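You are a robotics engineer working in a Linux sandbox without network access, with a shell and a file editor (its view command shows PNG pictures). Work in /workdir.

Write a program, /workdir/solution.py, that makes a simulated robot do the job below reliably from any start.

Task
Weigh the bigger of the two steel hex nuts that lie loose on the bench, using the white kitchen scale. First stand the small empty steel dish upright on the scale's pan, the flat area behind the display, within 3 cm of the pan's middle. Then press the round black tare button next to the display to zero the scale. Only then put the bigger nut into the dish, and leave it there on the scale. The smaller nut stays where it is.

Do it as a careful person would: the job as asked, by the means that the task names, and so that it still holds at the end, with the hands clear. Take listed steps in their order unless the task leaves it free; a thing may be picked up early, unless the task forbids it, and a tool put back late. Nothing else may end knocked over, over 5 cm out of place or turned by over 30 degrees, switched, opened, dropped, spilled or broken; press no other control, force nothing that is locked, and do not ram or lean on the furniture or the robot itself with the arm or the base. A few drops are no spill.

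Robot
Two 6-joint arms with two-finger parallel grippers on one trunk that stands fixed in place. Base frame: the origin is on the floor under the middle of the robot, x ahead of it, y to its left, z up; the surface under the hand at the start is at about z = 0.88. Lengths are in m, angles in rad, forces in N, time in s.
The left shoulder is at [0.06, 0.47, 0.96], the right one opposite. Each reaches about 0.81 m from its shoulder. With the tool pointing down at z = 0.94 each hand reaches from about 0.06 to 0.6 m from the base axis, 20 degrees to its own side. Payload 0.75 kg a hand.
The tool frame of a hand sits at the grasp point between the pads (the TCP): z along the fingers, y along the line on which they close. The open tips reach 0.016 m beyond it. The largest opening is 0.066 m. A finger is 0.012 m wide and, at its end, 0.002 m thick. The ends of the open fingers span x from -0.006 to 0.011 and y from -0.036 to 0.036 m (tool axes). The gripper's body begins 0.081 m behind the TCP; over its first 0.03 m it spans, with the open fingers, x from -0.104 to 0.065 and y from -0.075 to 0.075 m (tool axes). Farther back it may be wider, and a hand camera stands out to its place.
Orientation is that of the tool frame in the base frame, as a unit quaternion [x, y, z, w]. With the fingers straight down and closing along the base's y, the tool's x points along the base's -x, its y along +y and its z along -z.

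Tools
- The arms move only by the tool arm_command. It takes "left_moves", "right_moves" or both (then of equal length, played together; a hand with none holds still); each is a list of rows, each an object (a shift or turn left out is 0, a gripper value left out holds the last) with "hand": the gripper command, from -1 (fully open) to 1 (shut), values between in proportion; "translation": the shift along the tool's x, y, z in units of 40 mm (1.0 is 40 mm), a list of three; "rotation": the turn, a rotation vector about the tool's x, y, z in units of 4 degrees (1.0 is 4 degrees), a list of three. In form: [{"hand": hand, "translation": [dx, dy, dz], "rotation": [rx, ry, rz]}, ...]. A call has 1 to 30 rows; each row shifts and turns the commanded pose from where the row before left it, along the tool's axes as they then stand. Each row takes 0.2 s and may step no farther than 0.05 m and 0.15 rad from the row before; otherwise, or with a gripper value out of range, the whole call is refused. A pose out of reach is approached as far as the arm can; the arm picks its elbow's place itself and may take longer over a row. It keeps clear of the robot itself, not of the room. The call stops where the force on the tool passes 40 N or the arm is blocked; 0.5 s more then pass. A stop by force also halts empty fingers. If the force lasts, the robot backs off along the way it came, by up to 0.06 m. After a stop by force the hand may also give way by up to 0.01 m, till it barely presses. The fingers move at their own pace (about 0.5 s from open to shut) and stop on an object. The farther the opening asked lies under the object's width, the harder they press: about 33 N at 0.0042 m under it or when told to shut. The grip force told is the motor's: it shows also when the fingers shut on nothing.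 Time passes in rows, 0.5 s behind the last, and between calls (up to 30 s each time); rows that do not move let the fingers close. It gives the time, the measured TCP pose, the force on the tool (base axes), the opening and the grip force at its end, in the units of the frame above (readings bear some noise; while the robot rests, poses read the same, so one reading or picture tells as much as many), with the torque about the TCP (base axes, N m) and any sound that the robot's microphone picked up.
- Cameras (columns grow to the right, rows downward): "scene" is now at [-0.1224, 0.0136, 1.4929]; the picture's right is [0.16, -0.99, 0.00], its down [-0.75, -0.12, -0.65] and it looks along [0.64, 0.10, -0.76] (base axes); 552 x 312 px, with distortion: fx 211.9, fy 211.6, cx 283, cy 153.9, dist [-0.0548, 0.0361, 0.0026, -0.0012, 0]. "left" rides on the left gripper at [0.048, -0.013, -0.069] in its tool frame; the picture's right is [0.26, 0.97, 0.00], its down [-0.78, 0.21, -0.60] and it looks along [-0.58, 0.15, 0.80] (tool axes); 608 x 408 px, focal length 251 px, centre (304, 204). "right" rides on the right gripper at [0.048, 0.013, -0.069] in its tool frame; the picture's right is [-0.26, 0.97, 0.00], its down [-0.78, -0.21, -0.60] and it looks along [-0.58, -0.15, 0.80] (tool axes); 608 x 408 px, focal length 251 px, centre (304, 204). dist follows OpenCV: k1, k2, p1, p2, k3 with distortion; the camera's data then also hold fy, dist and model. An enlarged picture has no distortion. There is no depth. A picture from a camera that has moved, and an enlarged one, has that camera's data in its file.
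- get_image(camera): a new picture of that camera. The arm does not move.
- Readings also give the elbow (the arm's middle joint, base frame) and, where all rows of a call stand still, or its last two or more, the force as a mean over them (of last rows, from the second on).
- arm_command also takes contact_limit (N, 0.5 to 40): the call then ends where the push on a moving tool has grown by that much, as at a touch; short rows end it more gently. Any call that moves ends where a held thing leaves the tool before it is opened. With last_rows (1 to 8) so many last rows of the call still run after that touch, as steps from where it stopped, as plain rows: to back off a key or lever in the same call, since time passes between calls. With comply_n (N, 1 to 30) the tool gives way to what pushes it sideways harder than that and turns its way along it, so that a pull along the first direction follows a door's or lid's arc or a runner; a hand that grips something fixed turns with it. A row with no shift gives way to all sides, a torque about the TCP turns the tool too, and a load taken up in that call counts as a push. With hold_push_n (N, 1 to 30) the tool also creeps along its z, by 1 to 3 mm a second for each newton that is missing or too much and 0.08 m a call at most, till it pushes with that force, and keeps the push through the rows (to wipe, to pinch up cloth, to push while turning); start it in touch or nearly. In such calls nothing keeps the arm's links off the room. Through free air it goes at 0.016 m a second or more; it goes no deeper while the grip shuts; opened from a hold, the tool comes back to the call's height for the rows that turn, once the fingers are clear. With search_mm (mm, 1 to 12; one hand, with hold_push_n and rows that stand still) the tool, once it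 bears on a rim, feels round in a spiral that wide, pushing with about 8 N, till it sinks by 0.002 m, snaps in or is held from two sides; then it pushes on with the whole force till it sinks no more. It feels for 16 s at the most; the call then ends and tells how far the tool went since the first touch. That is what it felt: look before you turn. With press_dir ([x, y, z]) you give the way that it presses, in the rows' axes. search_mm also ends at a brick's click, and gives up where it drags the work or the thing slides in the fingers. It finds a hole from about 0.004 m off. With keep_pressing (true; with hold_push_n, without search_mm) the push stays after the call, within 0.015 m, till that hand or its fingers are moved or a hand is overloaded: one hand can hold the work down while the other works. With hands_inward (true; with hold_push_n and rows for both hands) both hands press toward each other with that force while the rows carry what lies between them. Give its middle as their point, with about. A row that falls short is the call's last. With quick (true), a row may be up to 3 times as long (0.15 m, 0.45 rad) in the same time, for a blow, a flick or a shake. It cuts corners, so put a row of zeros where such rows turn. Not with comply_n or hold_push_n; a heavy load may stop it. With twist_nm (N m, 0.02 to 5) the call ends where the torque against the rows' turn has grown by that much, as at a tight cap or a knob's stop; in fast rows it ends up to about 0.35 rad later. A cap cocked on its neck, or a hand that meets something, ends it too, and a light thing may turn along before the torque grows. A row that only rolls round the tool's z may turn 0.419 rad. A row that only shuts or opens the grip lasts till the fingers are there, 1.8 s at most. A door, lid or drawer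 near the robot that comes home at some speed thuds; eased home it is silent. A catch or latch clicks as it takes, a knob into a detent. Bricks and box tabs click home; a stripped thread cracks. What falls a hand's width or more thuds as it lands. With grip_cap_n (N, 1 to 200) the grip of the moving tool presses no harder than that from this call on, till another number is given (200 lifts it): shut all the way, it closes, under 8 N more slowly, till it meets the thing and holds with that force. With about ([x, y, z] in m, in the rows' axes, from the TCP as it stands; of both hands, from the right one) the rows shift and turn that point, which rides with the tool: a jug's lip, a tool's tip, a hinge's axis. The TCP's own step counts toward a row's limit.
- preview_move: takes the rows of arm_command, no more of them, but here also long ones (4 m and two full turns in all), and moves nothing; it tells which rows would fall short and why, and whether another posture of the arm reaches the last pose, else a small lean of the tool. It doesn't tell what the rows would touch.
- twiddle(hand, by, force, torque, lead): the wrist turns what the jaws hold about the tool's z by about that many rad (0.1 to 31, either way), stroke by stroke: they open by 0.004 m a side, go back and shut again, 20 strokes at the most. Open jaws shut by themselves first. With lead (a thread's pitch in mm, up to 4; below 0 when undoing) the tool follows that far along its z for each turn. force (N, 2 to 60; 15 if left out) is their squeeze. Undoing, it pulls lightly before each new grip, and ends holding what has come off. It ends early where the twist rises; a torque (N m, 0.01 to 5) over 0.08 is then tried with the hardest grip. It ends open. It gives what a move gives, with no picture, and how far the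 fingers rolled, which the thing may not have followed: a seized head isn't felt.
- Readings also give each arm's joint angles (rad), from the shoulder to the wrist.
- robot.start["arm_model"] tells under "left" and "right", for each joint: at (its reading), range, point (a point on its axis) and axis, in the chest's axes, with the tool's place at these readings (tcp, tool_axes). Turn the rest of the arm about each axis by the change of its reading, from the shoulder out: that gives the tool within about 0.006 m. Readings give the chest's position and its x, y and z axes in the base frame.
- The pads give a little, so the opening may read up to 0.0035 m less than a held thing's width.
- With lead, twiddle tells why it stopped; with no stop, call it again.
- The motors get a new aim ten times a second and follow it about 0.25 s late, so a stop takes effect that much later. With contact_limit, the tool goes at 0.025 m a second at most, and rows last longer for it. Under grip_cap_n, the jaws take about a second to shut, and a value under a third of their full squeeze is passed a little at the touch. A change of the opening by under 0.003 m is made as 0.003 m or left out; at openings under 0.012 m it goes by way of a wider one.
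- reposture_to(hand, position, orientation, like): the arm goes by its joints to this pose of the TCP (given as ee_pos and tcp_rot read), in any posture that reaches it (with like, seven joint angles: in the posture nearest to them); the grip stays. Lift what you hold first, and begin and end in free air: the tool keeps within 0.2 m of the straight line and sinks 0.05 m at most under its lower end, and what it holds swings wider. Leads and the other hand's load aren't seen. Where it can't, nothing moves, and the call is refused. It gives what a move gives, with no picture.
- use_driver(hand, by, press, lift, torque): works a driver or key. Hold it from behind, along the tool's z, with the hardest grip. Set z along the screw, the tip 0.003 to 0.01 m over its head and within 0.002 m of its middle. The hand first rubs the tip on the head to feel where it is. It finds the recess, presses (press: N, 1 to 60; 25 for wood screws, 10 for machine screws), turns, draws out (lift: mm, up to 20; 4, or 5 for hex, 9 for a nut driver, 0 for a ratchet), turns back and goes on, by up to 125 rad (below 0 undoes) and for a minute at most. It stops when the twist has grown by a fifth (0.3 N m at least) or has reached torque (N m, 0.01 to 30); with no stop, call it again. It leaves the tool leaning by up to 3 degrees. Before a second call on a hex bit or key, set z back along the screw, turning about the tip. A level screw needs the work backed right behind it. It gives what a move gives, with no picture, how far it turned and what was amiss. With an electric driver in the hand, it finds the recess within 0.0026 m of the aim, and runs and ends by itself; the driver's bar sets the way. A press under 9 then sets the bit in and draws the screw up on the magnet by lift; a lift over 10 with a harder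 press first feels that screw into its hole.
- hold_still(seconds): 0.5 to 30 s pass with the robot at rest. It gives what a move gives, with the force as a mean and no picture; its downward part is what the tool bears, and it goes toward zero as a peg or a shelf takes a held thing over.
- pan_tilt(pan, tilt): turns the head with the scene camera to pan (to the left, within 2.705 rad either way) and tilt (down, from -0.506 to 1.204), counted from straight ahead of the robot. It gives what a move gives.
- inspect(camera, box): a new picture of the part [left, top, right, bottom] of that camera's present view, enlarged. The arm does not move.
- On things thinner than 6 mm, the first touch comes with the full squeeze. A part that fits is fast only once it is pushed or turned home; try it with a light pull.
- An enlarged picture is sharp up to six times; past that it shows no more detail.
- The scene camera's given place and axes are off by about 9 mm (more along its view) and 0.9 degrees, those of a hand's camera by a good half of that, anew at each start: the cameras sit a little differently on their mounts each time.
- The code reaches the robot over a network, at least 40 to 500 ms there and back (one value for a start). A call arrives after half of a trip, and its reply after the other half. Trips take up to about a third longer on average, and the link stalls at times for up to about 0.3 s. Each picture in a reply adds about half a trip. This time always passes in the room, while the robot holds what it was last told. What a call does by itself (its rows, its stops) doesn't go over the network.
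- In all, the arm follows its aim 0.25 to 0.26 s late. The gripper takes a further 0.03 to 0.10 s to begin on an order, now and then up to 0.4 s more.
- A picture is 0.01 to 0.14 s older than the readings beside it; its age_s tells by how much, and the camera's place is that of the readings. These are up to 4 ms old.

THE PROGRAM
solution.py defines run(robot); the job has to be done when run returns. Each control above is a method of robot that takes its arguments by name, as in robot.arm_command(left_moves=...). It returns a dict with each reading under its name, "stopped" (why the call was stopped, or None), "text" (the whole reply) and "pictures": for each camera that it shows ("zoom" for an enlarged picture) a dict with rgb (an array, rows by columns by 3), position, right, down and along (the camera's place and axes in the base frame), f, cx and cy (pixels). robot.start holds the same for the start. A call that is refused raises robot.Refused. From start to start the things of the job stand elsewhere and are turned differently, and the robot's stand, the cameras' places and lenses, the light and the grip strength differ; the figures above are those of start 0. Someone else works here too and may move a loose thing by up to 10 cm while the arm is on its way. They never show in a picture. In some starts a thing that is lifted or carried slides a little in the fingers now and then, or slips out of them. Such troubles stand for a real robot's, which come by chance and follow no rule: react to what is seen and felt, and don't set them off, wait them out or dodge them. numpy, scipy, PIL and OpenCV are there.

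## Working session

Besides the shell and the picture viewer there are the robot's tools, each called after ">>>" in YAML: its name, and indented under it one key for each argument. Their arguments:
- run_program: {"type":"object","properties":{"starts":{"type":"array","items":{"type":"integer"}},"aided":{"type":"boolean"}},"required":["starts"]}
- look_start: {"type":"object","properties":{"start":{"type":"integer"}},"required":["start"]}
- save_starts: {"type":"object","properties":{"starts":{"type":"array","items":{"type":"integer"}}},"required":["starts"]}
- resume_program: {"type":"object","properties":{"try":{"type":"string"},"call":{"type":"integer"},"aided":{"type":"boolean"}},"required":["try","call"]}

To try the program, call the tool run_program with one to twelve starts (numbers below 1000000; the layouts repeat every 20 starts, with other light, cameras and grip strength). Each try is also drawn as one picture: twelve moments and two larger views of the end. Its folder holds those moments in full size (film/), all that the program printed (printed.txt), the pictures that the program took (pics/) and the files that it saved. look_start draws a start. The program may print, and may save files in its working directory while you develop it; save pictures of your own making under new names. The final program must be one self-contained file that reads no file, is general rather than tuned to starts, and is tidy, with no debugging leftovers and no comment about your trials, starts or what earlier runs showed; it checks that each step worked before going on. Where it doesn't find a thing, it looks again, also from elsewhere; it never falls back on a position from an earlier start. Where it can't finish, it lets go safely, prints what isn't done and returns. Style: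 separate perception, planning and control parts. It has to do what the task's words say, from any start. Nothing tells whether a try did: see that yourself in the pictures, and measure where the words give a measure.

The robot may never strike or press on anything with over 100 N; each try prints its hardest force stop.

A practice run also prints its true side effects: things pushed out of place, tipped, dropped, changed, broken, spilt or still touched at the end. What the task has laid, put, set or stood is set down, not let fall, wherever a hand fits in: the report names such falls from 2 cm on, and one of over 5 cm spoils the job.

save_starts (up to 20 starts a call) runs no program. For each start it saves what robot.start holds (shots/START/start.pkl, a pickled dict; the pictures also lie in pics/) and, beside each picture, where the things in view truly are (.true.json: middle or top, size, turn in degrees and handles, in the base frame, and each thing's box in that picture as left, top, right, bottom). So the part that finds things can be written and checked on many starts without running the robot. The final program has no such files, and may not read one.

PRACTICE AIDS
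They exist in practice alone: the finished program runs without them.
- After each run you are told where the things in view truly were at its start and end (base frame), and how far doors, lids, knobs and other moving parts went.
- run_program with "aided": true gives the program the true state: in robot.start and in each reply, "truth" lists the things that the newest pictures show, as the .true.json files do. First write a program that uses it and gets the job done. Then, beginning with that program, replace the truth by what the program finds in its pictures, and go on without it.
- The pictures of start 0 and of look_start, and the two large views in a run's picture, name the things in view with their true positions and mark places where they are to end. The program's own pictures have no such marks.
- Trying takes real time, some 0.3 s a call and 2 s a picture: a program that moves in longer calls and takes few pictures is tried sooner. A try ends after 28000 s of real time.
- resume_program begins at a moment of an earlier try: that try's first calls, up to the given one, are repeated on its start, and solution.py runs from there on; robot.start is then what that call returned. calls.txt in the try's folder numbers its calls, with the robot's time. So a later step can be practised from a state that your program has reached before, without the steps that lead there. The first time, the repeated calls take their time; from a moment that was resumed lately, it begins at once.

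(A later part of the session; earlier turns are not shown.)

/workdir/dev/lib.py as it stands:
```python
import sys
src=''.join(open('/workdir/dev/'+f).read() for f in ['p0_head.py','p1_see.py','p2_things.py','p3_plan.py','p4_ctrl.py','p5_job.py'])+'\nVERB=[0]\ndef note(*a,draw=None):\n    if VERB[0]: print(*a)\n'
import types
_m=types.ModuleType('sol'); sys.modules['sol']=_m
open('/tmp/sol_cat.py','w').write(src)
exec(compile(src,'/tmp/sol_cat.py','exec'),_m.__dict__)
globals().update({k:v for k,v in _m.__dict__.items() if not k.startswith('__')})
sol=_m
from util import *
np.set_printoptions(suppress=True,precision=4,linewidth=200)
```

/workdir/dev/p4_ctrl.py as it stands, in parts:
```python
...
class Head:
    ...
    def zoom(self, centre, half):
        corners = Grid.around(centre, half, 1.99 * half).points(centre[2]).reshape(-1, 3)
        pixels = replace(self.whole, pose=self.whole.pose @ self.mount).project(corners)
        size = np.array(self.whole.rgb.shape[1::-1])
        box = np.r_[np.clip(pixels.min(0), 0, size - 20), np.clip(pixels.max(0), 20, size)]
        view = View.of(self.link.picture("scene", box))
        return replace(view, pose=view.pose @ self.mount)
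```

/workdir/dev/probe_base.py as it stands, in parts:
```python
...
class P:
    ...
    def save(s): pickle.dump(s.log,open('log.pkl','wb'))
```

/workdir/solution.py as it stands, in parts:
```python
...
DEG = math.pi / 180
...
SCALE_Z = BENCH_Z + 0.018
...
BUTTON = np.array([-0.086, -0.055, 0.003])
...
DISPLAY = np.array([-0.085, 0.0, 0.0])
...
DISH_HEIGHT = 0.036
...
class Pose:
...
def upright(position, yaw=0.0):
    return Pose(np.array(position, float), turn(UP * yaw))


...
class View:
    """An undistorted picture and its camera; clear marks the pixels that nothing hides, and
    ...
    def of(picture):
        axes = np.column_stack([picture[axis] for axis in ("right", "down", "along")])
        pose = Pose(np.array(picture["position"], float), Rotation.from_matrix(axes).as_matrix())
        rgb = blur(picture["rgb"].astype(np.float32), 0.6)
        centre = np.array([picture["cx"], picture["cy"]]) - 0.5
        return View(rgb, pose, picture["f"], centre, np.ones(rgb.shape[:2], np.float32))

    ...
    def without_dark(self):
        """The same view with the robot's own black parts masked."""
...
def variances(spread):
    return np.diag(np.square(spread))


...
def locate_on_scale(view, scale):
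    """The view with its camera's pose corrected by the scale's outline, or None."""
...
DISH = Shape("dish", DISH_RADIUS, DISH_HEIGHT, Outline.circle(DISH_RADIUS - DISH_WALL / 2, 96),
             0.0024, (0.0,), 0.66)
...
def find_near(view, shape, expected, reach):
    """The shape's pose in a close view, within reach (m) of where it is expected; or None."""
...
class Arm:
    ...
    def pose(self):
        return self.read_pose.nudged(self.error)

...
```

View /workdir/runs/023_start103/film.png

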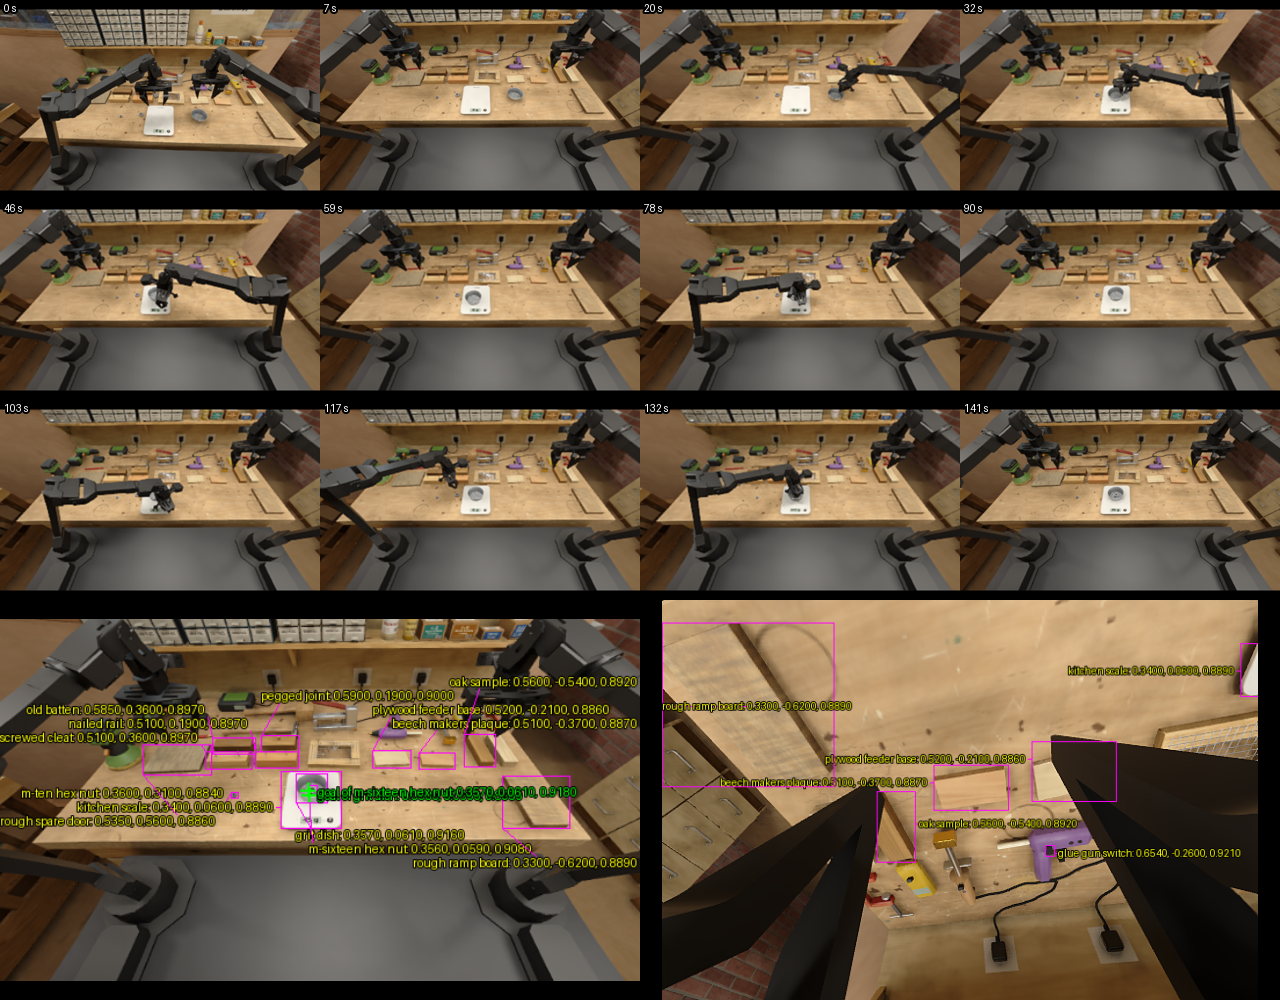

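```bash
cd /workdir/dev && cat replay.py; cat build.sh; cat wrap.py
```

```text
from lib import *
class End(BaseException): pass
class Fake:
    class Refused(Exception): pass
    def __init__(s,L,upto): s.L=L; s.n=0; s.start=L[0][1]; s.upto=upto
    def __getattr__(s,name):
        def g(**k):
            s.n+=1
            if s.n>s.upto or s.n>=len(s.L) or s.L[s.n][1]['call']!=name:
                if s.n<=s.upto and s.n<len(s.L): print('diverged at',s.n,name,s.L[s.n][1]['call'])
                raise End
            return {a:b for a,b in s.L[s.n][1].items() if a not in('args','call','draw')}
        return g
def replay(run,upto=10**6,verb=0):
    L=load('../runs/'+run); r=Fake(L,upto); views={}
    look=Hand.look
    def spy(self,*a,**k):
        v=look(self,*a,**k); views[r.n]=(v,self.pose,self.mount,self.read_pose); return v
    Hand.look=spy
    zoom=Head.zoom
    def spy2(self,*a,**k):
        v=zoom(self,*a,**k); views[r.n]=(v,); return v
    Head.zoom=spy2
    old=sol.note
    sol.note=(lambda *a,draw=None: print(f'[{r.n}]',*a)) if verb else (lambda *a,draw=None: None)
    job=Job(r)
    try: job.run()
    except End: pass
    finally: Hand.look=look; Head.zoom=zoom; sol.note=old
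    return job,views
def drawn(view,*outlines,k=1):
    im=np.clip(view.rgb,0,255).astype(np.uint8)
    im=cv2.resize(im,None,fx=k,fy=k,interpolation=cv2.INTER_CUBIC)
    for o,col in zip(outlines,[(255,0,0),(0,0,255),(0,200,0)]*3):
        for p in (view.project(o.points)+.5)*k-.5:
            if abs(p).max()<4000: cv2.circle(im,tuple(np.rint(p*16).astype(int)),14,col,-1,cv2.LINE_AA,4)
    return im
#!/bin/bash
cd /workdir/dev
if [ "$1" = final ]; then cat p0_head.py p1_see.py p2_things.py p3_plan.py p4_ctrl.py p5_job.py | grep -v '#DEV' > ../solution.py
else cat p0_head.py p1_see.py p2_things.py p3_plan.py p4_ctrl.py p5_job.py $1 wrap.py > ../solution.py; fi
python -c "import sys; sys.path.insert(0,'/workdir'); sys.dont_write_bytecode=True; import solution" && wc -l ../solution.py

# ---- development wrapper
import pickle as _pickle, os as _os
_notes=[]; _rec=None
def note(*a,draw=None):
    n=len(_rec.log)-1 if _rec else 0
    t=_rec.last.get('time_s',0) if _rec else 0
    _notes.append(f'[{n} {t:.0f}s] '+' '.join(str(x) for x in a))
    if draw and _rec:
        _rec.log[-1][1].setdefault('draw',[]).append(draw[0].project(draw[1].points))
class _Rec:
    def __init__(s,r): s._r=r; s.start=r.start; s.Refused=r.Refused; s.log=[('start',r.start,r.start)]; s.last=r.start; s.tag=''
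    def __getattr__(s,n):
        f=getattr(s._r,n)
        def g(**k):
            r=f(**k)
            if 'left_ee_pos' in r: s.last=r
            q={a:b for a,b in r.items()}; q['args']=k; q['call']=n
            s.log.append((s.tag or n,q,{a:b for a,b in s.last.items() if a not in('text','pictures','truth','arm_model')})); return r
        return g
_run=run
def run(robot):
    global _rec
    _rec=r=_Rec(robot); np.set_printoptions(suppress=True,precision=4,linewidth=200)
    try: _run(r)
    finally:
        open('notes.txt','w').write('\n'.join(_notes)+'\n')
        for _,q,_l in r.log:
            for p in q.get('pictures',{}).values():
                if isinstance(p['rgb'],np.ndarray) and q is not robot.start: p['rgb']=cv2.imencode('.png',p['rgb'])[1].tobytes()
        _pickle.dump(r.log,open('log.pkl','wb'))
```

```bash
cd /workdir/dev && cat lib.py | head -40; cat ../runs/023_start103/pics/043_right.json; python - <<'E'
import sys,json; sys.path.insert(0,'/workdir'); sys.dont_write_bytecode=True
from solution import *
from PIL import Image
np.set_printoptions(suppress=True,precision=4)
p='../runs/023_start103/pics/'
def load(n):
    j=json.load(open(p+n+'.json')); j['rgb']=np.array(Image.open(p+n+'.png').convert('RGB')); return j
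j=load('043_right'); print(j.keys())
v=View.of(j).without_dark()
scale=upright([.34,.06,SCALE_Z])
# corners by hand: rough PnP from the button and the display
obj=scale@np.array([BUTTON,DISPLAY+[-.012,-.03,0],DISPLAY+[.012,-.03,0],DISPLAY+[.012,.03,0],DISPLAY+[-.012,.03,0],[.107,-.082,0],[-.107,.082,0],[-.107,-.082,0]])
k=608/420
px=np.array([[608,62],[635,79],[615,90],[644,131],[661,120],[454,134],[680,142],[603,17]],float); px=(px-[420,0])*k
lens=np.array([[v.f,0,v.centre[0]],[0,v.f,v.centre[1]],[0,0,1]])
ok,r,t=cv2.solvePnP(obj,px,lens,None,flags=cv2.SOLVEPNP_SQPNP)
R=cv2.Rodrigues(r)[0]; pose=Pose(-R.T@t.ravel(),R.T); print(pose.p,v.pose.p)
v=replace(v,pose=pose,doubt=variances([.005]*3+[2*DEG]*3))
v2=locate_on_scale(v,scale); print(v2 and v2.pose.p)
d=find_near(v2 or v,DISH,upright([.345,.07,SCALE_Z+DISH_HEIGHT]),0.05); print('dish in 043',d and d.p)
for n in ('038_zoom','055_zoom'):
    v=View.of(load(n)); v=locate_on_scale(replace(v,doubt=variances([.01,.01,.02]+[1*DEG]*3)),scale)
    d=find_near(v,DISH,upright([.345,.07,SCALE_Z+DISH_HEIGHT]),0.05); print(n,d and d.p)
E
```

```text
import sys
src=''.join(open('/workdir/dev/'+f).read() for f in ['p0_head.py','p1_see.py','p2_things.py','p3_plan.py','p4_ctrl.py','p5_job.py'])+'\nVERB=[0]\ndef note(*a,draw=None):\n    if VERB[0]: print(*a)\n'
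import types
_m=types.ModuleType('sol'); sys.modules['sol']=_m
open('/tmp/sol_cat.py','w').write(src)
exec(compile(src,'/tmp/sol_cat.py','exec'),_m.__dict__)
globals().update({k:v for k,v in _m.__dict__.items() if not k.startswith('__')})
sol=_m
from util import *
np.set_printoptions(suppress=True,precision=4,linewidth=200)
{"position": [0.2241, -0.0396, 1.0562], "right": [-0.841, 0.5391, 0.0456], "down": [0.4301, 0.6151, 0.6608], "along": [0.3281, 0.5753, -0.7492], "f": 251.0, "cx": 304.0, "cy": 204.0, "age_s": 0.027}dict_keys(['position', 'right', 'down', 'along', 'f', 'cx', 'cy', 'age_s', 'rgb'])
[ 0.2129 -0.0451  1.0461] [ 0.2241 -0.0396  1.0562]
[ 0.219  -0.0384  1.0466]
dish in 043 [0.3539 0.0588 0.9343]
038_zoom [0.3552 0.0599 0.9337]
055_zoom [0.3281 0.0741 0.9335]
```

View /workdir/dev/a.png

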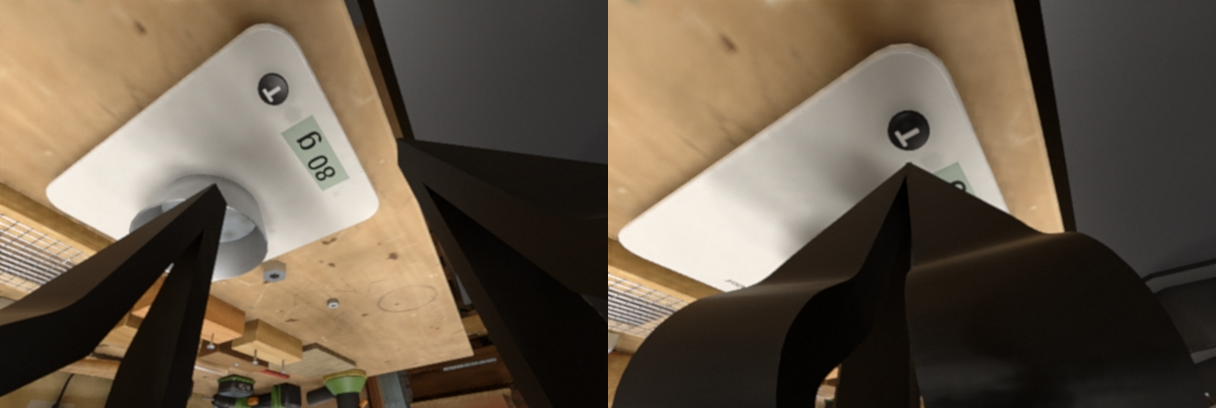

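>>> run_program:
  starts: [110,111,112,113,114,115,116,117,118,119]

```text
start 110: the program ran to its end; ended at 133 s after 96 calls; force stops 0; side effects: none; picture: runs/024_start110/film.png
truly, at the start (base frame, m): grit dish middle [0.33, -0.192, 0.898], turned -113.0 degrees; kitchen scale pan top [0.358, 0.06, 0.898], turned -90.0 degrees; kitchen scale tare button middle [0.254, 0.005, 0.899], slid to -0.0 (shut 0.0, open 0.002); m-sixteen hex nut middle [0.401, 0.336, 0.886], turned 101.0 degrees; kitchen scale middle [0.34, 0.06, 0.889], turned -90.0 degrees; right wire nail middle [0.51, 0.155, 0.926], slid to 0.0 (shut 0.0, open 0.016); m-ten hex nut middle [0.36, 0.31, 0.884], turned -90.0 degrees; left wire nail middle [0.51, 0.225, 0.926], slid to 0.0 (shut 0.0, open 0.016); nailed rail middle [0.51, 0.19, 0.897], turned -90.0 degrees; plywood feeder base middle [0.52, -0.21, 0.886], turned -87.0 degrees; mesh vent frame middle [0.545, -0.01, 0.889], turned -92.0 degrees; beech peg middle [0.59, 0.19, 0.926], slid to 0.0 (shut 0.0, open 0.014); pegged joint middle [0.59, 0.19, 0.9], turned -90.0 degrees; screwed cleat middle [0.51, 0.36, 0.897], turned -90.0 degrees; beech makers plaque middle [0.51, -0.37, 0.887], turned -93.0 degrees
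truly, at the end (base frame, m): grit dish middle [0.359, 0.057, 0.916], turned -106.0 degrees; kitchen scale pan top [0.358, 0.06, 0.898], turned -90.0 degrees; m-sixteen hex nut middle [0.36, 0.056, 0.908], turned 44.0 degrees; screwed cleat middle [0.51, 0.36, 0.897], turned -90.0 degrees; beech makers plaque middle [0.51, -0.37, 0.887], turned -93.0 degrees; nailed rail middle [0.51, 0.19, 0.897], turned -90.0 degrees; plywood feeder base middle [0.52, -0.21, 0.886], turned -87.0 degrees; old screw middle [0.585, 0.36, 0.907], slid to 0.018 (shut 0.0, open 0.018); old batten middle [0.585, 0.36, 0.897], turned -90.0 degrees; rough ramp board middle [0.33, -0.62, 0.889], turned 0.0 degrees; kitchen scale middle [0.34, 0.06, 0.889], turned -90.0 degrees; rough spare door middle [0.535, 0.56, 0.886], turned -88.0 degrees; pegged joint middle [0.59, 0.19, 0.9], turned -90.0 degrees; oak sample middle [0.56, -0.54, 0.892], turned 0.0 degrees; glue gun switch middle [0.654, -0.26, 0.921], turned to -0.0 degrees (shut 0.0, open 60.0)
truly, parts that move: kitchen scale tare button slides from 0 (shut) to 2 (open) mm: -0 at the start, -0 to 2 on the way, -0 at the end; right wire nail slides from 0 (shut) to 16 (open) mm: 0 at the start, 0 to 0 on the way, 0 at the end; left wire nail slides from 0 (shut) to 16 (open) mm: 0 at the start, 0 to 0 on the way, 0 at the end; beech peg slides from 0 (shut) to 14 (open) mm: 0 at the start, 0 to 0 on the way, 0 at the end; right wood screw slides from 0 (shut) to 18 (open) mm: -0 at the start, -0 to -0 on the way, -0 at the end; left wood screw slides from 0 (shut) to 18 (open) mm: -0 at the start, -0 to -0 on the way, -0 at the end; glue gun switch turns from 0 (shut) to 60 (open) degrees: -0 at the start, -0 to -0 on the way,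 -0 at the end; glue gun trigger slides from 0 (shut) to 14 (open) mm: -0 at the start, -0 to -0 on the way, -0 at the end
Looking again: the dish is no longer where it was.
Looking again: the left arm was stopped (stopped in row 6 (left hand): the held thing left the tool; the commanded pose is now the measured one).
Done: the bigger nut lies in the dish on the tared scale.

start 111: the program ran to its end; ended at 105 s after 86 calls; force stops 0; side effects: none; picture: runs/024_start111/film.png
truly, at the start (base frame, m): grit dish middle [0.369, -0.358, 0.898], turned -119.0 degrees; kitchen scale pan top [0.408, -0.04, 0.898], turned -90.0 degrees; kitchen scale tare button middle [0.304, -0.095, 0.899], slid to -0.0 (shut 0.0, open 0.002); m-sixteen hex nut middle [0.346, 0.232, 0.886], turned -48.0 degrees; kitchen scale middle [0.39, -0.04, 0.889], turned -90.0 degrees; orbital sander switch middle [0.548, 0.66, 0.949], turned to -0.0 degrees (shut 0.0, open 60.0); sander battery middle [0.59, 0.66, 1.013], turned 0.0 degrees; plywood feeder base middle [0.57, -0.31, 0.886], turned -87.0 degrees; m-ten hex nut middle [0.41, 0.21, 0.884], turned -90.0 degrees; rough spare door middle [0.585, 0.46, 0.886], turned -88.0 degrees; beech makers plaque middle [0.56, -0.47, 0.887], turned -93.0 degrees; screwed cleat middle [0.56, 0.26, 0.897], turned -90.0 degrees; orbital sander middle [0.62, 0.66, 0.937], turned 0.0 degrees; mesh vent frame middle [0.595, -0.11, 0.889], turned -92.0 degrees
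truly, at the end (base frame, m): grit dish middle [0.409, -0.039, 0.916], turned -120.0 degrees; kitchen scale pan top [0.408, -0.04, 0.898], turned -90.0 degrees; kitchen scale tare button middle [0.304, -0.095, 0.899], slid to -0.0 (shut 0.0, open 0.002); m-sixteen hex nut middle [0.412, -0.052, 0.908], turned -16.0 degrees; screwed cleat middle [0.56, 0.26, 0.897], turned -90.0 degrees; plywood feeder base middle [0.57, -0.31, 0.886], turned -87.0 degrees; beech makers plaque middle [0.56, -0.47, 0.887], turned -93.0 degrees; rough spare door middle [0.585, 0.46, 0.886], turned -88.0 degrees; kitchen scale middle [0.39, -0.04, 0.889], turned -90.0 degrees; old batten middle [0.635, 0.26, 0.897], turned -90.0 degrees; sander battery middle [0.59, 0.66, 1.013], turned 0.0 degrees; nailed rail middle [0.56, 0.09, 0.897], turned -90.0 degrees; orbital sander switch middle [0.548, 0.66, 0.949], turned to -0.0 degrees (shut 0.0, open 60.0); mesh vent frame middle [0.595, -0.11, 0.889], turned -92.0 degrees; glue gun switch middle [0.704, -0.36, 0.921], turned to -0.0 degrees (shut 0.0, open 60.0)
truly, parts that move: kitchen scale tare button slides from 0 (shut) to 2 (open) mm: -0 at the start, -0 to 2 on the way, -0 at the end; orbital sander switch turns from 0 (shut) to 60 (open) degrees: -0 at the start, -0 to -0 on the way, -0 at the end; glue gun switch turns from 0 (shut) to 60 (open) degrees: -0 at the start, -0 to -0 on the way, -0 at the end; left wood screw slides from 0 (shut) to 18 (open) mm: -0 at the start, -0 to -0 on the way, -0 at the end; right wood screw slides from 0 (shut) to 18 (open) mm: -0 at the start, -0 to -0 on the way, -0 at the end; top right bench drawer slides from 0 (shut) to 421 (open) mm: 0 at the start, 0 to 0 on the way, 0 at the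 end; staple gun lever turns from 0 (shut) to 20 (open) degrees: -0 at the start, -0 to -0 on the way, -0 at the end; old screw slides from 0 (shut) to 18 (open) mm: 18 at the start, 18 to 18 on the way, 18 at the end
Looking again: the left arm was stopped (stopped in row 17 (left hand): the held thing left the tool; the commanded pose is now the measured one).
Done: the bigger nut lies in the dish on the tared scale.

start 112: the program ran to its end; ended at 105 s after 84 calls; force stops 0; side effects: none; picture: runs/024_start112/film.png
truly, at the start (base frame, m): grit dish middle [0.361, -0.101, 0.898], turned 9.0 degrees; kitchen scale pan top [0.408, 0.11, 0.898], turned -90.0 degrees; kitchen scale tare button middle [0.304, 0.055, 0.899], slid to -0.0 (shut 0.0, open 0.002); m-sixteen hex nut middle [0.278, 0.225, 0.886], turned 83.0 degrees; kitchen scale middle [0.39, 0.11, 0.889], turned -90.0 degrees; m-ten hex nut middle [0.41, 0.36, 0.884], turned -90.0 degrees; right wire nail middle [0.56, 0.205, 0.926], slid to 0.0 (shut 0.0, open 0.016); left wire nail middle [0.56, 0.275, 0.926], slid to 0.0 (shut 0.0, open 0.016); nailed rail middle [0.56, 0.24, 0.897], turned -90.0 degrees; right wood screw middle [0.56, 0.37, 0.925], slid to -0.0 (shut 0.0, open 0.018); plywood feeder base middle [0.57, -0.16, 0.886], turned -87.0 degrees; beech peg middle [0.64, 0.24, 0.926], slid to 0.0 (shut 0.0, open 0.014); mesh vent frame middle [0.595, 0.04, 0.889], turned -92.0 degrees; pegged joint middle [0.64, 0.24, 0.9], turned -90.0 degrees; screwed cleat middle [0.56, 0.41, 0.897], turned -90.0 degrees; left wood screw middle [0.56, 0.45, 0.925], slid to -0.0 (shut 0.0, open 0.018)
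truly, at the end (base frame, m): grit dish middle [0.409, 0.113, 0.916], turned 0.0 degrees; kitchen scale pan top [0.408, 0.11, 0.898], turned -90.0 degrees; kitchen scale tare button middle [0.304, 0.055, 0.899], slid to -0.0 (shut 0.0, open 0.002); m-sixteen hex nut middle [0.411, 0.111, 0.908], turned 120.0 degrees; m-ten hex nut middle [0.41, 0.36, 0.884], turned -90.0 degrees; kitchen scale middle [0.39, 0.11, 0.889], turned -90.0 degrees; nailed rail middle [0.56, 0.24, 0.897], turned -90.0 degrees; screwed cleat middle [0.56, 0.41, 0.897], turned -90.0 degrees; rough ramp board middle [0.38, -0.57, 0.889], turned 0.0 degrees; beech makers plaque middle [0.56, -0.32, 0.887], turned -93.0 degrees; old batten middle [0.635, 0.41, 0.897], turned -90.0 degrees; pegged joint middle [0.64, 0.24, 0.9], turned -90.0 degrees; plywood feeder base middle [0.57, -0.16, 0.886], turned -87.0 degrees; oak sample middle [0.61, -0.49, 0.892], turned 0.0 degrees; ash sample middle [0.61, -0.57, 0.892], turned 0.0 degrees
truly, parts that move: kitchen scale tare button slides from 0 (shut) to 2 (open) mm: -0 at the start, -0 to 2 on the way, -0 at the end; right wire nail slides from 0 (shut) to 16 (open) mm: 0 at the start, 0 to 0 on the way, 0 at the end; left wire nail slides from 0 (shut) to 16 (open) mm: 0 at the start, 0 to 0 on the way, 0 at the end; right wood screw slides from 0 (shut) to 18 (open) mm: -0 at the start, -0 to -0 on the way, -0 at the end; beech peg slides from 0 (shut) to 14 (open) mm: 0 at the start, 0 to 0 on the way, 0 at the end; left wood screw slides from 0 (shut) to 18 (open) mm: -0 at the start, -0 to -0 on the way, -0 at the end; glue gun switch turns from 0 (shut) to 60 (open) degrees: -0 at the start, -0 to -0 on the way, -0 at the end; staple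 gun lever turns from 0 (shut) to 20 (open) degrees: -0 at the start, -0 to -0 on the way, -0 at the end
Looking again: the dish is no longer where it was.
Done: the bigger nut lies in the dish on the tared scale.

start 113: the program ran to its end; ended at 135 s after 105 calls; force stops 0; side effects: none; picture: runs/024_start113/film.png
truly, at the start (base frame, m): grit dish middle [0.388, -0.229, 0.898], turned -26.0 degrees; kitchen scale pan top [0.358, 0.06, 0.898], turned -90.0 degrees; kitchen scale tare button middle [0.254, 0.005, 0.899], slid to -0.0 (shut 0.0, open 0.002); m-sixteen hex nut middle [0.313, 0.368, 0.886], turned -125.0 degrees; kitchen scale middle [0.34, 0.06, 0.889], turned -90.0 degrees; right wire nail middle [0.51, 0.155, 0.926], slid to 0.0 (shut 0.0, open 0.016); m-ten hex nut middle [0.36, 0.31, 0.884], turned -90.0 degrees; left wire nail middle [0.51, 0.225, 0.926], slid to 0.0 (shut 0.0, open 0.016); nailed rail middle [0.51, 0.19, 0.897], turned -90.0 degrees; plywood feeder base middle [0.52, -0.21, 0.886], turned -87.0 degrees; mesh vent frame middle [0.545, -0.01, 0.889], turned -92.0 degrees; right wood screw middle [0.51, 0.32, 0.925], slid to -0.0 (shut 0.0, open 0.018); beech peg middle [0.59, 0.19, 0.926], slid to 0.0 (shut 0.0, open 0.014); pegged joint middle [0.59, 0.19, 0.9], turned -90.0 degrees; screwed cleat middle [0.51, 0.36, 0.897], turned -90.0 degrees; beech makers plaque middle [0.51, -0.37, 0.887], turned -93.0 degrees
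truly, at the end (base frame, m): grit dish middle [0.356, 0.059, 0.916], turned -45.0 degrees; kitchen scale pan top [0.358, 0.06, 0.898], turned -90.0 degrees; m-sixteen hex nut middle [0.356, 0.059, 0.908], turned -149.0 degrees; left wire nail middle [0.51, 0.225, 0.926], slid to 0.0 (shut 0.0, open 0.016); screwed cleat middle [0.51, 0.36, 0.897], turned -90.0 degrees; beech makers plaque middle [0.51, -0.37, 0.887], turned -93.0 degrees; nailed rail middle [0.51, 0.19, 0.897], turned -90.0 degrees; plywood feeder base middle [0.52, -0.21, 0.886], turned -87.0 degrees; old batten middle [0.585, 0.36, 0.897], turned -90.0 degrees; kitchen scale middle [0.34, 0.06, 0.889], turned -90.0 degrees; rough ramp board middle [0.33, -0.62, 0.889], turned 0.0 degrees; pegged joint middle [0.59, 0.19, 0.9], turned -90.0 degrees; oak sample middle [0.56, -0.54, 0.892], turned 0.0 degrees; rough spare door middle [0.535, 0.56, 0.886], turned -88.0 degrees; glue gun switch middle [0.654, -0.26, 0.921], turned to -0.0 degrees (shut 0.0, open 60.0); glue gun middle [0.702, -0.245, 0.897], turned 90.0 degrees
truly, parts that move: kitchen scale tare button slides from 0 (shut) to 2 (open) mm: -0 at the start, -0 to 2 on the way, -0 at the end; right wire nail slides from 0 (shut) to 16 (open) mm: 0 at the start, 0 to 0 on the way, 0 at the end; left wire nail slides from 0 (shut) to 16 (open) mm: 0 at the start, 0 to 0 on the way, 0 at the end; right wood screw slides from 0 (shut) to 18 (open) mm: -0 at the start, -0 to -0 on the way, -0 at the end; beech peg slides from 0 (shut) to 14 (open) mm: 0 at the start, 0 to 0 on the way, 0 at the end; left wood screw slides from 0 (shut) to 18 (open) mm: -0 at the start, -0 to -0 on the way, -0 at the end; glue gun switch turns from 0 (shut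) to 60 (open) degrees: -0 at the start, -0 to -0 on the way, -0 at the end; glue gun trigger slides from 0 (shut) to 14 (open) mm: -0 at the start, -0 to -0 on the way, -0 at the end
Done: the bigger nut lies in the dish on the tared scale.

start 114: the program ran to its end; ended at 126 s after 72 calls; force stops 0; side effects: none; picture: runs/024_start114/film.png
truly, at the start (base frame, m): grit dish middle [0.326, -0.17, 0.898], turned 115.0 degrees; kitchen scale pan top [0.408, 0.06, 0.898], turned -90.0 degrees; kitchen scale tare button middle [0.304, 0.005, 0.899], slid to -0.0 (shut 0.0, open 0.002); m-sixteen hex nut middle [0.29, 0.325, 0.886], turned -133.0 degrees; kitchen scale middle [0.39, 0.06, 0.889], turned -90.0 degrees; m-ten hex nut middle [0.41, 0.31, 0.884], turned -90.0 degrees; right wire nail middle [0.56, 0.155, 0.926], slid to 0.0 (shut 0.0, open 0.016); left wire nail middle [0.56, 0.225, 0.926], slid to 0.0 (shut 0.0, open 0.016); nailed rail middle [0.56, 0.19, 0.897], turned -90.0 degrees; right wood screw middle [0.56, 0.32, 0.925], slid to -0.0 (shut 0.0, open 0.018); screwed cleat middle [0.56, 0.36, 0.897], turned -90.0 degrees; beech peg middle [0.64, 0.19, 0.926], slid to 0.0 (shut 0.0, open 0.014); left wood screw middle [0.56, 0.4, 0.925], slid to -0.0 (shut 0.0, open 0.018); pegged joint middle [0.64, 0.19, 0.9], turned -90.0 degrees; plywood feeder base middle [0.57, -0.21, 0.886], turned -87.0 degrees; mesh vent frame middle [0.595, -0.01, 0.889], turned -92.0 degrees
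truly, at the end (base frame, m): grit dish middle [0.412, 0.062, 0.916], turned 95.0 degrees; kitchen scale pan top [0.408, 0.06, 0.898], turned -90.0 degrees; kitchen scale tare button middle [0.304, 0.005, 0.899], slid to -0.0 (shut 0.0, open 0.002); m-sixteen hex nut middle [0.412, 0.062, 0.908], turned -149.0 degrees; m-ten hex nut middle [0.41, 0.31, 0.884], turned -90.0 degrees; beech makers plaque middle [0.56, -0.37, 0.887], turned -93.0 degrees; left wire nail middle [0.56, 0.225, 0.926], slid to 0.0 (shut 0.0, open 0.016); screwed cleat middle [0.56, 0.36, 0.897], turned -90.0 degrees; plywood feeder base middle [0.57, -0.21, 0.886], turned -87.0 degrees; nailed rail middle [0.56, 0.19, 0.897], turned -90.0 degrees; rough ramp board middle [0.38, -0.62, 0.889], turned 0.0 degrees; kitchen scale middle [0.39, 0.06, 0.889], turned -90.0 degrees; old batten middle [0.635, 0.36, 0.897], turned -90.0 degrees; oak sample middle [0.61, -0.54, 0.892], turned 0.0 degrees; rough spare door middle [0.585, 0.56, 0.886], turned -88.0 degrees; pegged joint middle [0.64, 0.19, 0.9], turned -90.0 degrees
truly, parts that move: kitchen scale tare button slides from 0 (shut) to 2 (open) mm: -0 at the start, -0 to 2 on the way, -0 at the end; right wire nail slides from 0 (shut) to 16 (open) mm: 0 at the start, 0 to 0 on the way, 0 at the end; left wire nail slides from 0 (shut) to 16 (open) mm: 0 at the start, 0 to 0 on the way, 0 at the end; right wood screw slides from 0 (shut) to 18 (open) mm: -0 at the start, -0 to -0 on the way, -0 at the end; beech peg slides from 0 (shut) to 14 (open) mm: 0 at the start, 0 to 0 on the way, 0 at the end; left wood screw slides from 0 (shut) to 18 (open) mm: -0 at the start, -0 to -0 on the way, -0 at the end; glue gun switch turns from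 0 (shut) to 60 (open) degrees: -0 at the start, -0 to -0 on the way, -0 at the end; top right bench drawer slides from 0 (shut) to 421 (open) mm: 0 at the start, 0 to 0 on the way, 0 at the end
Done: the bigger nut lies in the dish on the tared scale.

start 115: the program ran to its end; ended at 135 s after 111 calls; force stops 0; side effects: none; picture: runs/024_start115/film.png
truly, at the start (base frame, m): grit dish middle [0.427, -0.225, 0.898], turned 146.0 degrees; kitchen scale pan top [0.458, 0.01, 0.898], turned -90.0 degrees; kitchen scale tare button middle [0.354, -0.045, 0.899], slid to -0.0 (shut 0.0, open 0.002); m-sixteen hex nut middle [0.498, 0.254, 0.886], turned 178.0 degrees; kitchen scale middle [0.44, 0.01, 0.889], turned -90.0 degrees; m-ten hex nut middle [0.46, 0.26, 0.884], turned -90.0 degrees; right wire nail middle [0.61, 0.105, 0.926], slid to 0.0 (shut 0.0, open 0.016); left wire nail middle [0.61, 0.175, 0.926], slid to 0.0 (shut 0.0, open 0.016); plywood feeder base middle [0.62, -0.26, 0.886], turned -87.0 degrees; nailed rail middle [0.61, 0.14, 0.897], turned -90.0 degrees; mesh vent frame middle [0.645, -0.06, 0.889], turned -92.0 degrees; right wood screw middle [0.61, 0.27, 0.925], slid to -0.0 (shut 0.0, open 0.018); screwed cleat middle [0.61, 0.31, 0.897], turned -90.0 degrees; beech makers plaque middle [0.61, -0.42, 0.887], turned -93.0 degrees; beech peg middle [0.69, 0.14, 0.926], slid to 0.0 (shut 0.0, open 0.014)
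truly, at the end (base frame, m): grit dish middle [0.459, 0.009, 0.916], turned 144.0 degrees; kitchen scale pan top [0.458, 0.01, 0.898], turned -90.0 degrees; kitchen scale tare button middle [0.354, -0.045, 0.899], slid to -0.0 (shut 0.0, open 0.002); m-sixteen hex nut middle [0.466, 0.001, 0.908], turned 136.0 degrees; m-ten hex nut middle [0.46, 0.26, 0.884], turned -90.0 degrees; screwed cleat middle [0.61, 0.31, 0.897], turned -90.0 degrees; beech makers plaque middle [0.61, -0.42, 0.887], turned -93.0 degrees; plywood feeder base middle [0.62, -0.26, 0.886], turned -87.0 degrees; rough ramp board middle [0.43, -0.67, 0.889], turned 0.0 degrees; nailed rail middle [0.61, 0.14, 0.897], turned -90.0 degrees; right wire nail middle [0.61, 0.105, 0.926], slid to 0.0 (shut 0.0, open 0.016); kitchen scale middle [0.44, 0.01, 0.889], turned -90.0 degrees; rough spare door middle [0.635, 0.51, 0.886], turned -88.0 degrees; old batten middle [0.685, 0.31, 0.897], turned -90.0 degrees
truly, parts that move: kitchen scale tare button slides from 0 (shut) to 2 (open) mm: -0 at the start, -0 to 2 on the way, -0 at the end; right wire nail slides from 0 (shut) to 16 (open) mm: 0 at the start, 0 to 0 on the way, 0 at the end; left wire nail slides from 0 (shut) to 16 (open) mm: 0 at the start, 0 to 0 on the way, 0 at the end; right wood screw slides from 0 (shut) to 18 (open) mm: -0 at the start, -0 to -0 on the way, -0 at the end; beech peg slides from 0 (shut) to 14 (open) mm: 0 at the start, 0 to 0 on the way, 0 at the end; left wood screw slides from 0 (shut) to 18 (open) mm: -0 at the start, -0 to -0 on the way, -0 at the end; glue gun switch turns from 0 (shut) to 60 (open) degrees: -0 at the start, -0 to -0 on the way, -0 at the end; top right bench drawer slides from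 0 (shut) to 421 (open) mm: 0 at the start, 0 to 0 on the way, 0 at the end
Done: the bigger nut lies in the dish on the tared scale.

start 116: the program ran to its end; ended at 95 s after 72 calls; force stops 0; side effects: none; picture: runs/024_start116/film.png
truly, at the start (base frame, m): grit dish middle [0.358, -0.19, 0.898], turned -61.0 degrees; kitchen scale pan top [0.408, 0.11, 0.898], turned -90.0 degrees; kitchen scale tare button middle [0.304, 0.055, 0.899], slid to -0.0 (shut 0.0, open 0.002); m-sixteen hex nut middle [0.29, 0.327, 0.886], turned -79.0 degrees; kitchen scale middle [0.39, 0.11, 0.889], turned -90.0 degrees; right wire nail middle [0.56, 0.205, 0.926], slid to 0.0 (shut 0.0, open 0.016); m-ten hex nut middle [0.41, 0.36, 0.884], turned -90.0 degrees; plywood feeder base middle [0.57, -0.16, 0.886], turned -87.0 degrees; nailed rail middle [0.56, 0.24, 0.897], turned -90.0 degrees; left wire nail middle [0.56, 0.275, 0.926], slid to 0.0 (shut 0.0, open 0.016); mesh vent frame middle [0.595, 0.04, 0.889], turned -92.0 degrees; beech makers plaque middle [0.56, -0.32, 0.887], turned -93.0 degrees; beech peg middle [0.64, 0.24, 0.926], slid to 0.0 (shut 0.0, open 0.014); pegged joint middle [0.64, 0.24, 0.9], turned -90.0 degrees
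truly, at the end (base frame, m): grit dish middle [0.405, 0.107, 0.916], turned -72.0 degrees; kitchen scale pan top [0.408, 0.11, 0.898], turned -90.0 degrees; kitchen scale tare button middle [0.304, 0.055, 0.899], slid to -0.0 (shut 0.0, open 0.002); m-sixteen hex nut middle [0.403, 0.109, 0.908], turned -106.0 degrees; m-ten hex nut middle [0.41, 0.36, 0.884], turned -90.0 degrees; rough ramp board middle [0.38, -0.57, 0.889], turned 0.0 degrees; screwed cleat middle [0.56, 0.41, 0.897], turned -90.0 degrees; right wire nail middle [0.56, 0.205, 0.926], slid to 0.0 (shut 0.0, open 0.016); beech makers plaque middle [0.56, -0.32, 0.887], turned -93.0 degrees; kitchen scale middle [0.39, 0.11, 0.889], turned -90.0 degrees; nailed rail middle [0.56, 0.24, 0.897], turned -90.0 degrees; old batten middle [0.635, 0.41, 0.897], turned -90.0 degrees; plywood feeder base middle [0.57, -0.16, 0.886], turned -87.0 degrees; oak sample middle [0.61, -0.49, 0.892], turned 0.0 degrees; pegged joint middle [0.64, 0.24, 0.9], turned -90.0 degrees; ash sample middle [0.61, -0.57, 0.892], turned 0.0 degrees
truly, parts that move: kitchen scale tare button slides from 0 (shut) to 2 (open) mm: -0 at the start, -0 to 2 on the way, -0 at the end; right wire nail slides from 0 (shut) to 16 (open) mm: 0 at the start, 0 to 0 on the way, 0 at the end; left wire nail slides from 0 (shut) to 16 (open) mm: 0 at the start, 0 to 0 on the way, 0 at the end; beech peg slides from 0 (shut) to 14 (open) mm: 0 at the start, 0 to 0 on the way, 0 at the end; right wood screw slides from 0 (shut) to 18 (open) mm: -0 at the start, -0 to -0 on the way, -0 at the end; left wood screw slides from 0 (shut) to 18 (open) mm: -0 at the start, -0 to -0 on the way, -0 at the end; glue gun switch turns from 0 (shut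) to 60 (open) degrees: -0 at the start, -0 to -0 on the way, -0 at the end; top right bench drawer slides from 0 (shut) to 421 (open) mm: 0 at the start, 0 to 0 on the way, 0 at the end
Done: the bigger nut lies in the dish on the tared scale.

start 117: the program ran to its end; ended at 135 s after 84 calls; force stops 0; side effects: none; picture: runs/024_start117/film.png
truly, at the start (base frame, m): grit dish middle [0.301, -0.168, 0.898], turned -177.0 degrees; kitchen scale pan top [0.408, 0.11, 0.898], turned -90.0 degrees; kitchen scale tare button middle [0.304, 0.055, 0.899], slid to -0.0 (shut 0.0, open 0.002); m-sixteen hex nut middle [0.464, 0.395, 0.886], turned 108.0 degrees; kitchen scale middle [0.39, 0.11, 0.889], turned -90.0 degrees; m-ten hex nut middle [0.41, 0.36, 0.884], turned -90.0 degrees; nailed rail middle [0.56, 0.24, 0.897], turned -90.0 degrees; right wood screw middle [0.56, 0.37, 0.925], slid to -0.0 (shut 0.0, open 0.018); plywood feeder base middle [0.57, -0.16, 0.886], turned -87.0 degrees; beech peg middle [0.64, 0.24, 0.926], slid to 0.0 (shut 0.0, open 0.014); screwed cleat middle [0.56, 0.41, 0.897], turned -90.0 degrees; mesh vent frame middle [0.595, 0.04, 0.889], turned -92.0 degrees; pegged joint middle [0.64, 0.24, 0.9], turned -90.0 degrees; beech makers plaque middle [0.56, -0.32, 0.887], turned -93.0 degrees
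truly, at the end (base frame, m): grit dish middle [0.402, 0.111, 0.916], turned 167.0 degrees; kitchen scale pan top [0.408, 0.11, 0.898], turned -90.0 degrees; kitchen scale tare button middle [0.304, 0.055, 0.899], slid to -0.0 (shut 0.0, open 0.002); m-sixteen hex nut middle [0.4, 0.111, 0.908], turned 90.0 degrees; m-ten hex nut middle [0.41, 0.36, 0.884], turned -90.0 degrees; screwed cleat middle [0.56, 0.41, 0.897], turned -90.0 degrees; beech makers plaque middle [0.56, -0.32, 0.887], turned -93.0 degrees; rough ramp board middle [0.38, -0.57, 0.889], turned 0.0 degrees; kitchen scale middle [0.39, 0.11, 0.889], turned -90.0 degrees; nailed rail middle [0.56, 0.24, 0.897], turned -90.0 degrees; plywood feeder base middle [0.57, -0.16, 0.886], turned -87.0 degrees; old batten middle [0.635, 0.41, 0.897], turned -90.0 degrees; oak sample middle [0.61, -0.49, 0.892], turned 0.0 degrees; pegged joint middle [0.64, 0.24, 0.9], turned -90.0 degrees; ash sample middle [0.61, -0.57, 0.892], turned 0.0 degrees
truly, parts that move: kitchen scale tare button slides from 0 (shut) to 2 (open) mm: -0 at the start, -0 to 2 on the way, -0 at the end; right wood screw slides from 0 (shut) to 18 (open) mm: -0 at the start, -0 to -0 on the way, -0 at the end; beech peg slides from 0 (shut) to 14 (open) mm: 0 at the start, 0 to 0 on the way, 0 at the end; left wood screw slides from 0 (shut) to 18 (open) mm: -0 at the start, -0 to -0 on the way, -0 at the end; left wire nail slides from 0 (shut) to 16 (open) mm: 0 at the start, 0 to 0 on the way, 0 at the end; top right bench drawer slides from 0 (shut) to 421 (open) mm: 0 at the start, 0 to 0 on the way, 0 at the end; right wire nail slides from 0 (shut) to 16 (open) mm: 0 at the start, 0 to 0 on the way, 0 at the end; glue gun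 switch turns from 0 (shut) to 60 (open) degrees: -0 at the start, -0 to -0 on the way, -0 at the end
Looking again: the dish is no longer where it was.
Done: the bigger nut lies in the dish on the tared scale.

start 118: the program ran to its end; ended at 129 s after 102 calls; force stops 0; side effects: none; picture: runs/024_start118/film.png
truly, at the start (base frame, m): grit dish middle [0.314, -0.214, 0.898], turned 59.0 degrees; kitchen scale pan top [0.408, 0.06, 0.898], turned -90.0 degrees; kitchen scale tare button middle [0.304, 0.005, 0.899], slid to -0.0 (shut 0.0, open 0.002); m-sixteen hex nut middle [0.326, 0.335, 0.886], turned 142.0 degrees; kitchen scale middle [0.39, 0.06, 0.889], turned -90.0 degrees; m-ten hex nut middle [0.41, 0.31, 0.884], turned -90.0 degrees; right wire nail middle [0.56, 0.155, 0.926], slid to 0.0 (shut 0.0, open 0.016); left wire nail middle [0.56, 0.225, 0.926], slid to 0.0 (shut 0.0, open 0.016); nailed rail middle [0.56, 0.19, 0.897], turned -90.0 degrees; plywood feeder base middle [0.57, -0.21, 0.886], turned -87.0 degrees; right wood screw middle [0.56, 0.32, 0.925], slid to -0.0 (shut 0.0, open 0.018); mesh vent frame middle [0.595, -0.01, 0.889], turned -92.0 degrees; beech peg middle [0.64, 0.19, 0.926], slid to 0.0 (shut 0.0, open 0.014); screwed cleat middle [0.56, 0.36, 0.897], turned -90.0 degrees; pegged joint middle [0.64, 0.19, 0.9], turned -90.0 degrees; beech makers plaque middle [0.56, -0.37, 0.887], turned -93.0 degrees
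truly, at the end (base frame, m): grit dish middle [0.406, 0.067, 0.916], turned 101.0 degrees; kitchen scale pan top [0.408, 0.06, 0.898], turned -90.0 degrees; kitchen scale tare button middle [0.304, 0.005, 0.899], slid to -0.0 (shut 0.0, open 0.002); m-sixteen hex nut middle [0.407, 0.065, 0.908], turned 90.0 degrees; m-ten hex nut middle [0.41, 0.31, 0.884], turned -90.0 degrees; left wire nail middle [0.56, 0.225, 0.926], slid to 0.0 (shut 0.0, open 0.016); screwed cleat middle [0.56, 0.36, 0.897], turned -90.0 degrees; beech makers plaque middle [0.56, -0.37, 0.887], turned -93.0 degrees; nailed rail middle [0.56, 0.19, 0.897], turned -90.0 degrees; plywood feeder base middle [0.57, -0.21, 0.886], turned -87.0 degrees; rough ramp board middle [0.38, -0.62, 0.889], turned 0.0 degrees; kitchen scale middle [0.39, 0.06, 0.889], turned -90.0 degrees; old batten middle [0.635, 0.36, 0.897], turned -90.0 degrees; pegged joint middle [0.64, 0.19, 0.9], turned -90.0 degrees; oak sample middle [0.61, -0.54, 0.892], turned 0.0 degrees; rough spare door middle [0.585, 0.56, 0.886], turned -88.0 degrees
truly, parts that move: kitchen scale tare button slides from 0 (shut) to 2 (open) mm: -0 at the start, -0 to 2 on the way, -0 at the end; right wire nail slides from 0 (shut) to 16 (open) mm: 0 at the start, 0 to 0 on the way, 0 at the end; left wire nail slides from 0 (shut) to 16 (open) mm: 0 at the start, 0 to 0 on the way, 0 at the end; right wood screw slides from 0 (shut) to 18 (open) mm: -0 at the start, -0 to -0 on the way, -0 at the end; beech peg slides from 0 (shut) to 14 (open) mm: 0 at the start, 0 to 0 on the way, 0 at the end; left wood screw slides from 0 (shut) to 18 (open) mm: -0 at the start, -0 to -0 on the way, -0 at the end; top right bench drawer slides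 from 0 (shut) to 421 (open) mm: 0 at the start, 0 to 0 on the way, 0 at the end; glue gun switch turns from 0 (shut) to 60 (open) degrees: -0 at the start, -0 to -0 on the way, -0 at the end
Looking again: the right arm was stopped (stopped in row 4 (right hand): the held thing left the tool; the commanded pose is now the measured one).
Looking again: the left arm was stopped (stopped in row 5 (left hand): the held thing left the tool; the commanded pose is now the measured one).
Done: the bigger nut lies in the dish on the tared scale.

start 119: the program ran to its end; ended at 82 s after 69 calls; force stops 0; side effects: none; picture: runs/024_start119/film.png
truly, at the start (base frame, m): grit dish middle [0.447, -0.217, 0.898], turned 120.0 degrees; kitchen scale pan top [0.408, 0.06, 0.898], turned -90.0 degrees; kitchen scale tare button middle [0.304, 0.005, 0.899], slid to -0.0 (shut 0.0, open 0.002); m-sixteen hex nut middle [0.307, 0.238, 0.886], turned -31.0 degrees; kitchen scale middle [0.39, 0.06, 0.889], turned -90.0 degrees; right wire nail middle [0.56, 0.155, 0.926], slid to 0.0 (shut 0.0, open 0.016); left wire nail middle [0.56, 0.225, 0.926], slid to 0.0 (shut 0.0, open 0.016); nailed rail middle [0.56, 0.19, 0.897], turned -90.0 degrees; right wood screw middle [0.56, 0.32, 0.925], slid to -0.0 (shut 0.0, open 0.018); mesh vent frame middle [0.595, -0.01, 0.889], turned -92.0 degrees; plywood feeder base middle [0.57, -0.21, 0.886], turned -87.0 degrees; beech peg middle [0.64, 0.19, 0.926], slid to 0.0 (shut 0.0, open 0.014); pegged joint middle [0.64, 0.19, 0.9], turned -90.0 degrees; screwed cleat middle [0.56, 0.36, 0.897], turned -90.0 degrees
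truly, at the end (base frame, m): grit dish middle [0.407, 0.063, 0.916], turned 117.0 degrees; kitchen scale pan top [0.408, 0.06, 0.898], turned -90.0 degrees; m-sixteen hex nut middle [0.408, 0.06, 0.908], turned -45.0 degrees; screwed cleat middle [0.56, 0.36, 0.897], turned -90.0 degrees; beech makers plaque middle [0.56, -0.37, 0.887], turned -93.0 degrees; right wire nail middle [0.56, 0.155, 0.926], slid to 0.0 (shut 0.0, open 0.016); nailed rail middle [0.56, 0.19, 0.897], turned -90.0 degrees; plywood feeder base middle [0.57, -0.21, 0.886], turned -87.0 degrees; kitchen scale middle [0.39, 0.06, 0.889], turned -90.0 degrees; rough ramp board middle [0.38, -0.62, 0.889], turned 0.0 degrees; old batten middle [0.635, 0.36, 0.897], turned -90.0 degrees; beech peg middle [0.64, 0.19, 0.926], slid to 0.0 (shut 0.0, open 0.014); pegged joint middle [0.64, 0.19, 0.9], turned -90.0 degrees; rough spare door middle [0.585, 0.56, 0.886], turned -88.0 degrees; oak sample middle [0.61, -0.54, 0.892], turned 0.0 degrees
truly, parts that move: kitchen scale tare button slides from 0 (shut) to 2 (open) mm: -0 at the start, -0 to 2 on the way, -0 at the end; right wire nail slides from 0 (shut) to 16 (open) mm: 0 at the start, 0 to 0 on the way, 0 at the end; left wire nail slides from 0 (shut) to 16 (open) mm: 0 at the start, 0 to 0 on the way, 0 at the end; right wood screw slides from 0 (shut) to 18 (open) mm: -0 at the start, -0 to -0 on the way, -0 at the end; beech peg slides from 0 (shut) to 14 (open) mm: 0 at the start, 0 to 0 on the way, 0 at the end; left wood screw slides from 0 (shut) to 18 (open) mm: -0 at the start, -0 to -0 on the way, -0 at the end; glue gun switch turns from 0 (shut) to 60 (open) degrees: -0 at the start, -0 to -0 on the way, -0 at the end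; glue gun trigger slides from 0 (shut) to 14 (open) mm: -0 at the start, -0 to -0 on the way, -0 at the end
Done: the bigger nut lies in the dish on the tared scale.
```

```bash
cd /workdir/dev && cat > stages.py <<'E'
import sys,glob,json,re
from PIL import Image, ImageDraw
rows=[]
for d in sorted(glob.glob(f'../runs/{sys.argv[1]}_start*')):
    z=sorted(glob.glob(d+'/pics/*zoom.png')); n=[int(re.findall(r'(\d+)_zoom',f)[0]) for f in z]
    js=[json.load(open(f[:-3]+'json')) for f in z]
    sel=[z[i] for i in range(3,len(z)) if abs(js[i]['f']/js[3]['f']-1)<0.04 and all(abs(js[i-3+k]['f']/js[k]['f']-1)<0.1 for k in range(3))]
    rows.append((d.split('_')[-1],sel))
w,h=200,128
S=Image.new('RGB',(w*max(len(r[1]) for r in rows),h*len(rows)))
for r,(name,sel) in enumerate(rows):
    for c,f in enumerate(sel):
        im=Image.open(f).convert('RGB').resize((w,h)); ImageDraw.Draw(im).text((2,2),name[5:]+' '+f.split('/')[-1][:3],fill=(0,0,255)); S.paste(im,(c*w,r*h))
S.save(sys.argv[2])
E
python stages.py 024 a.png; python stages.py 023 b.png
```

```text
(no output)
```

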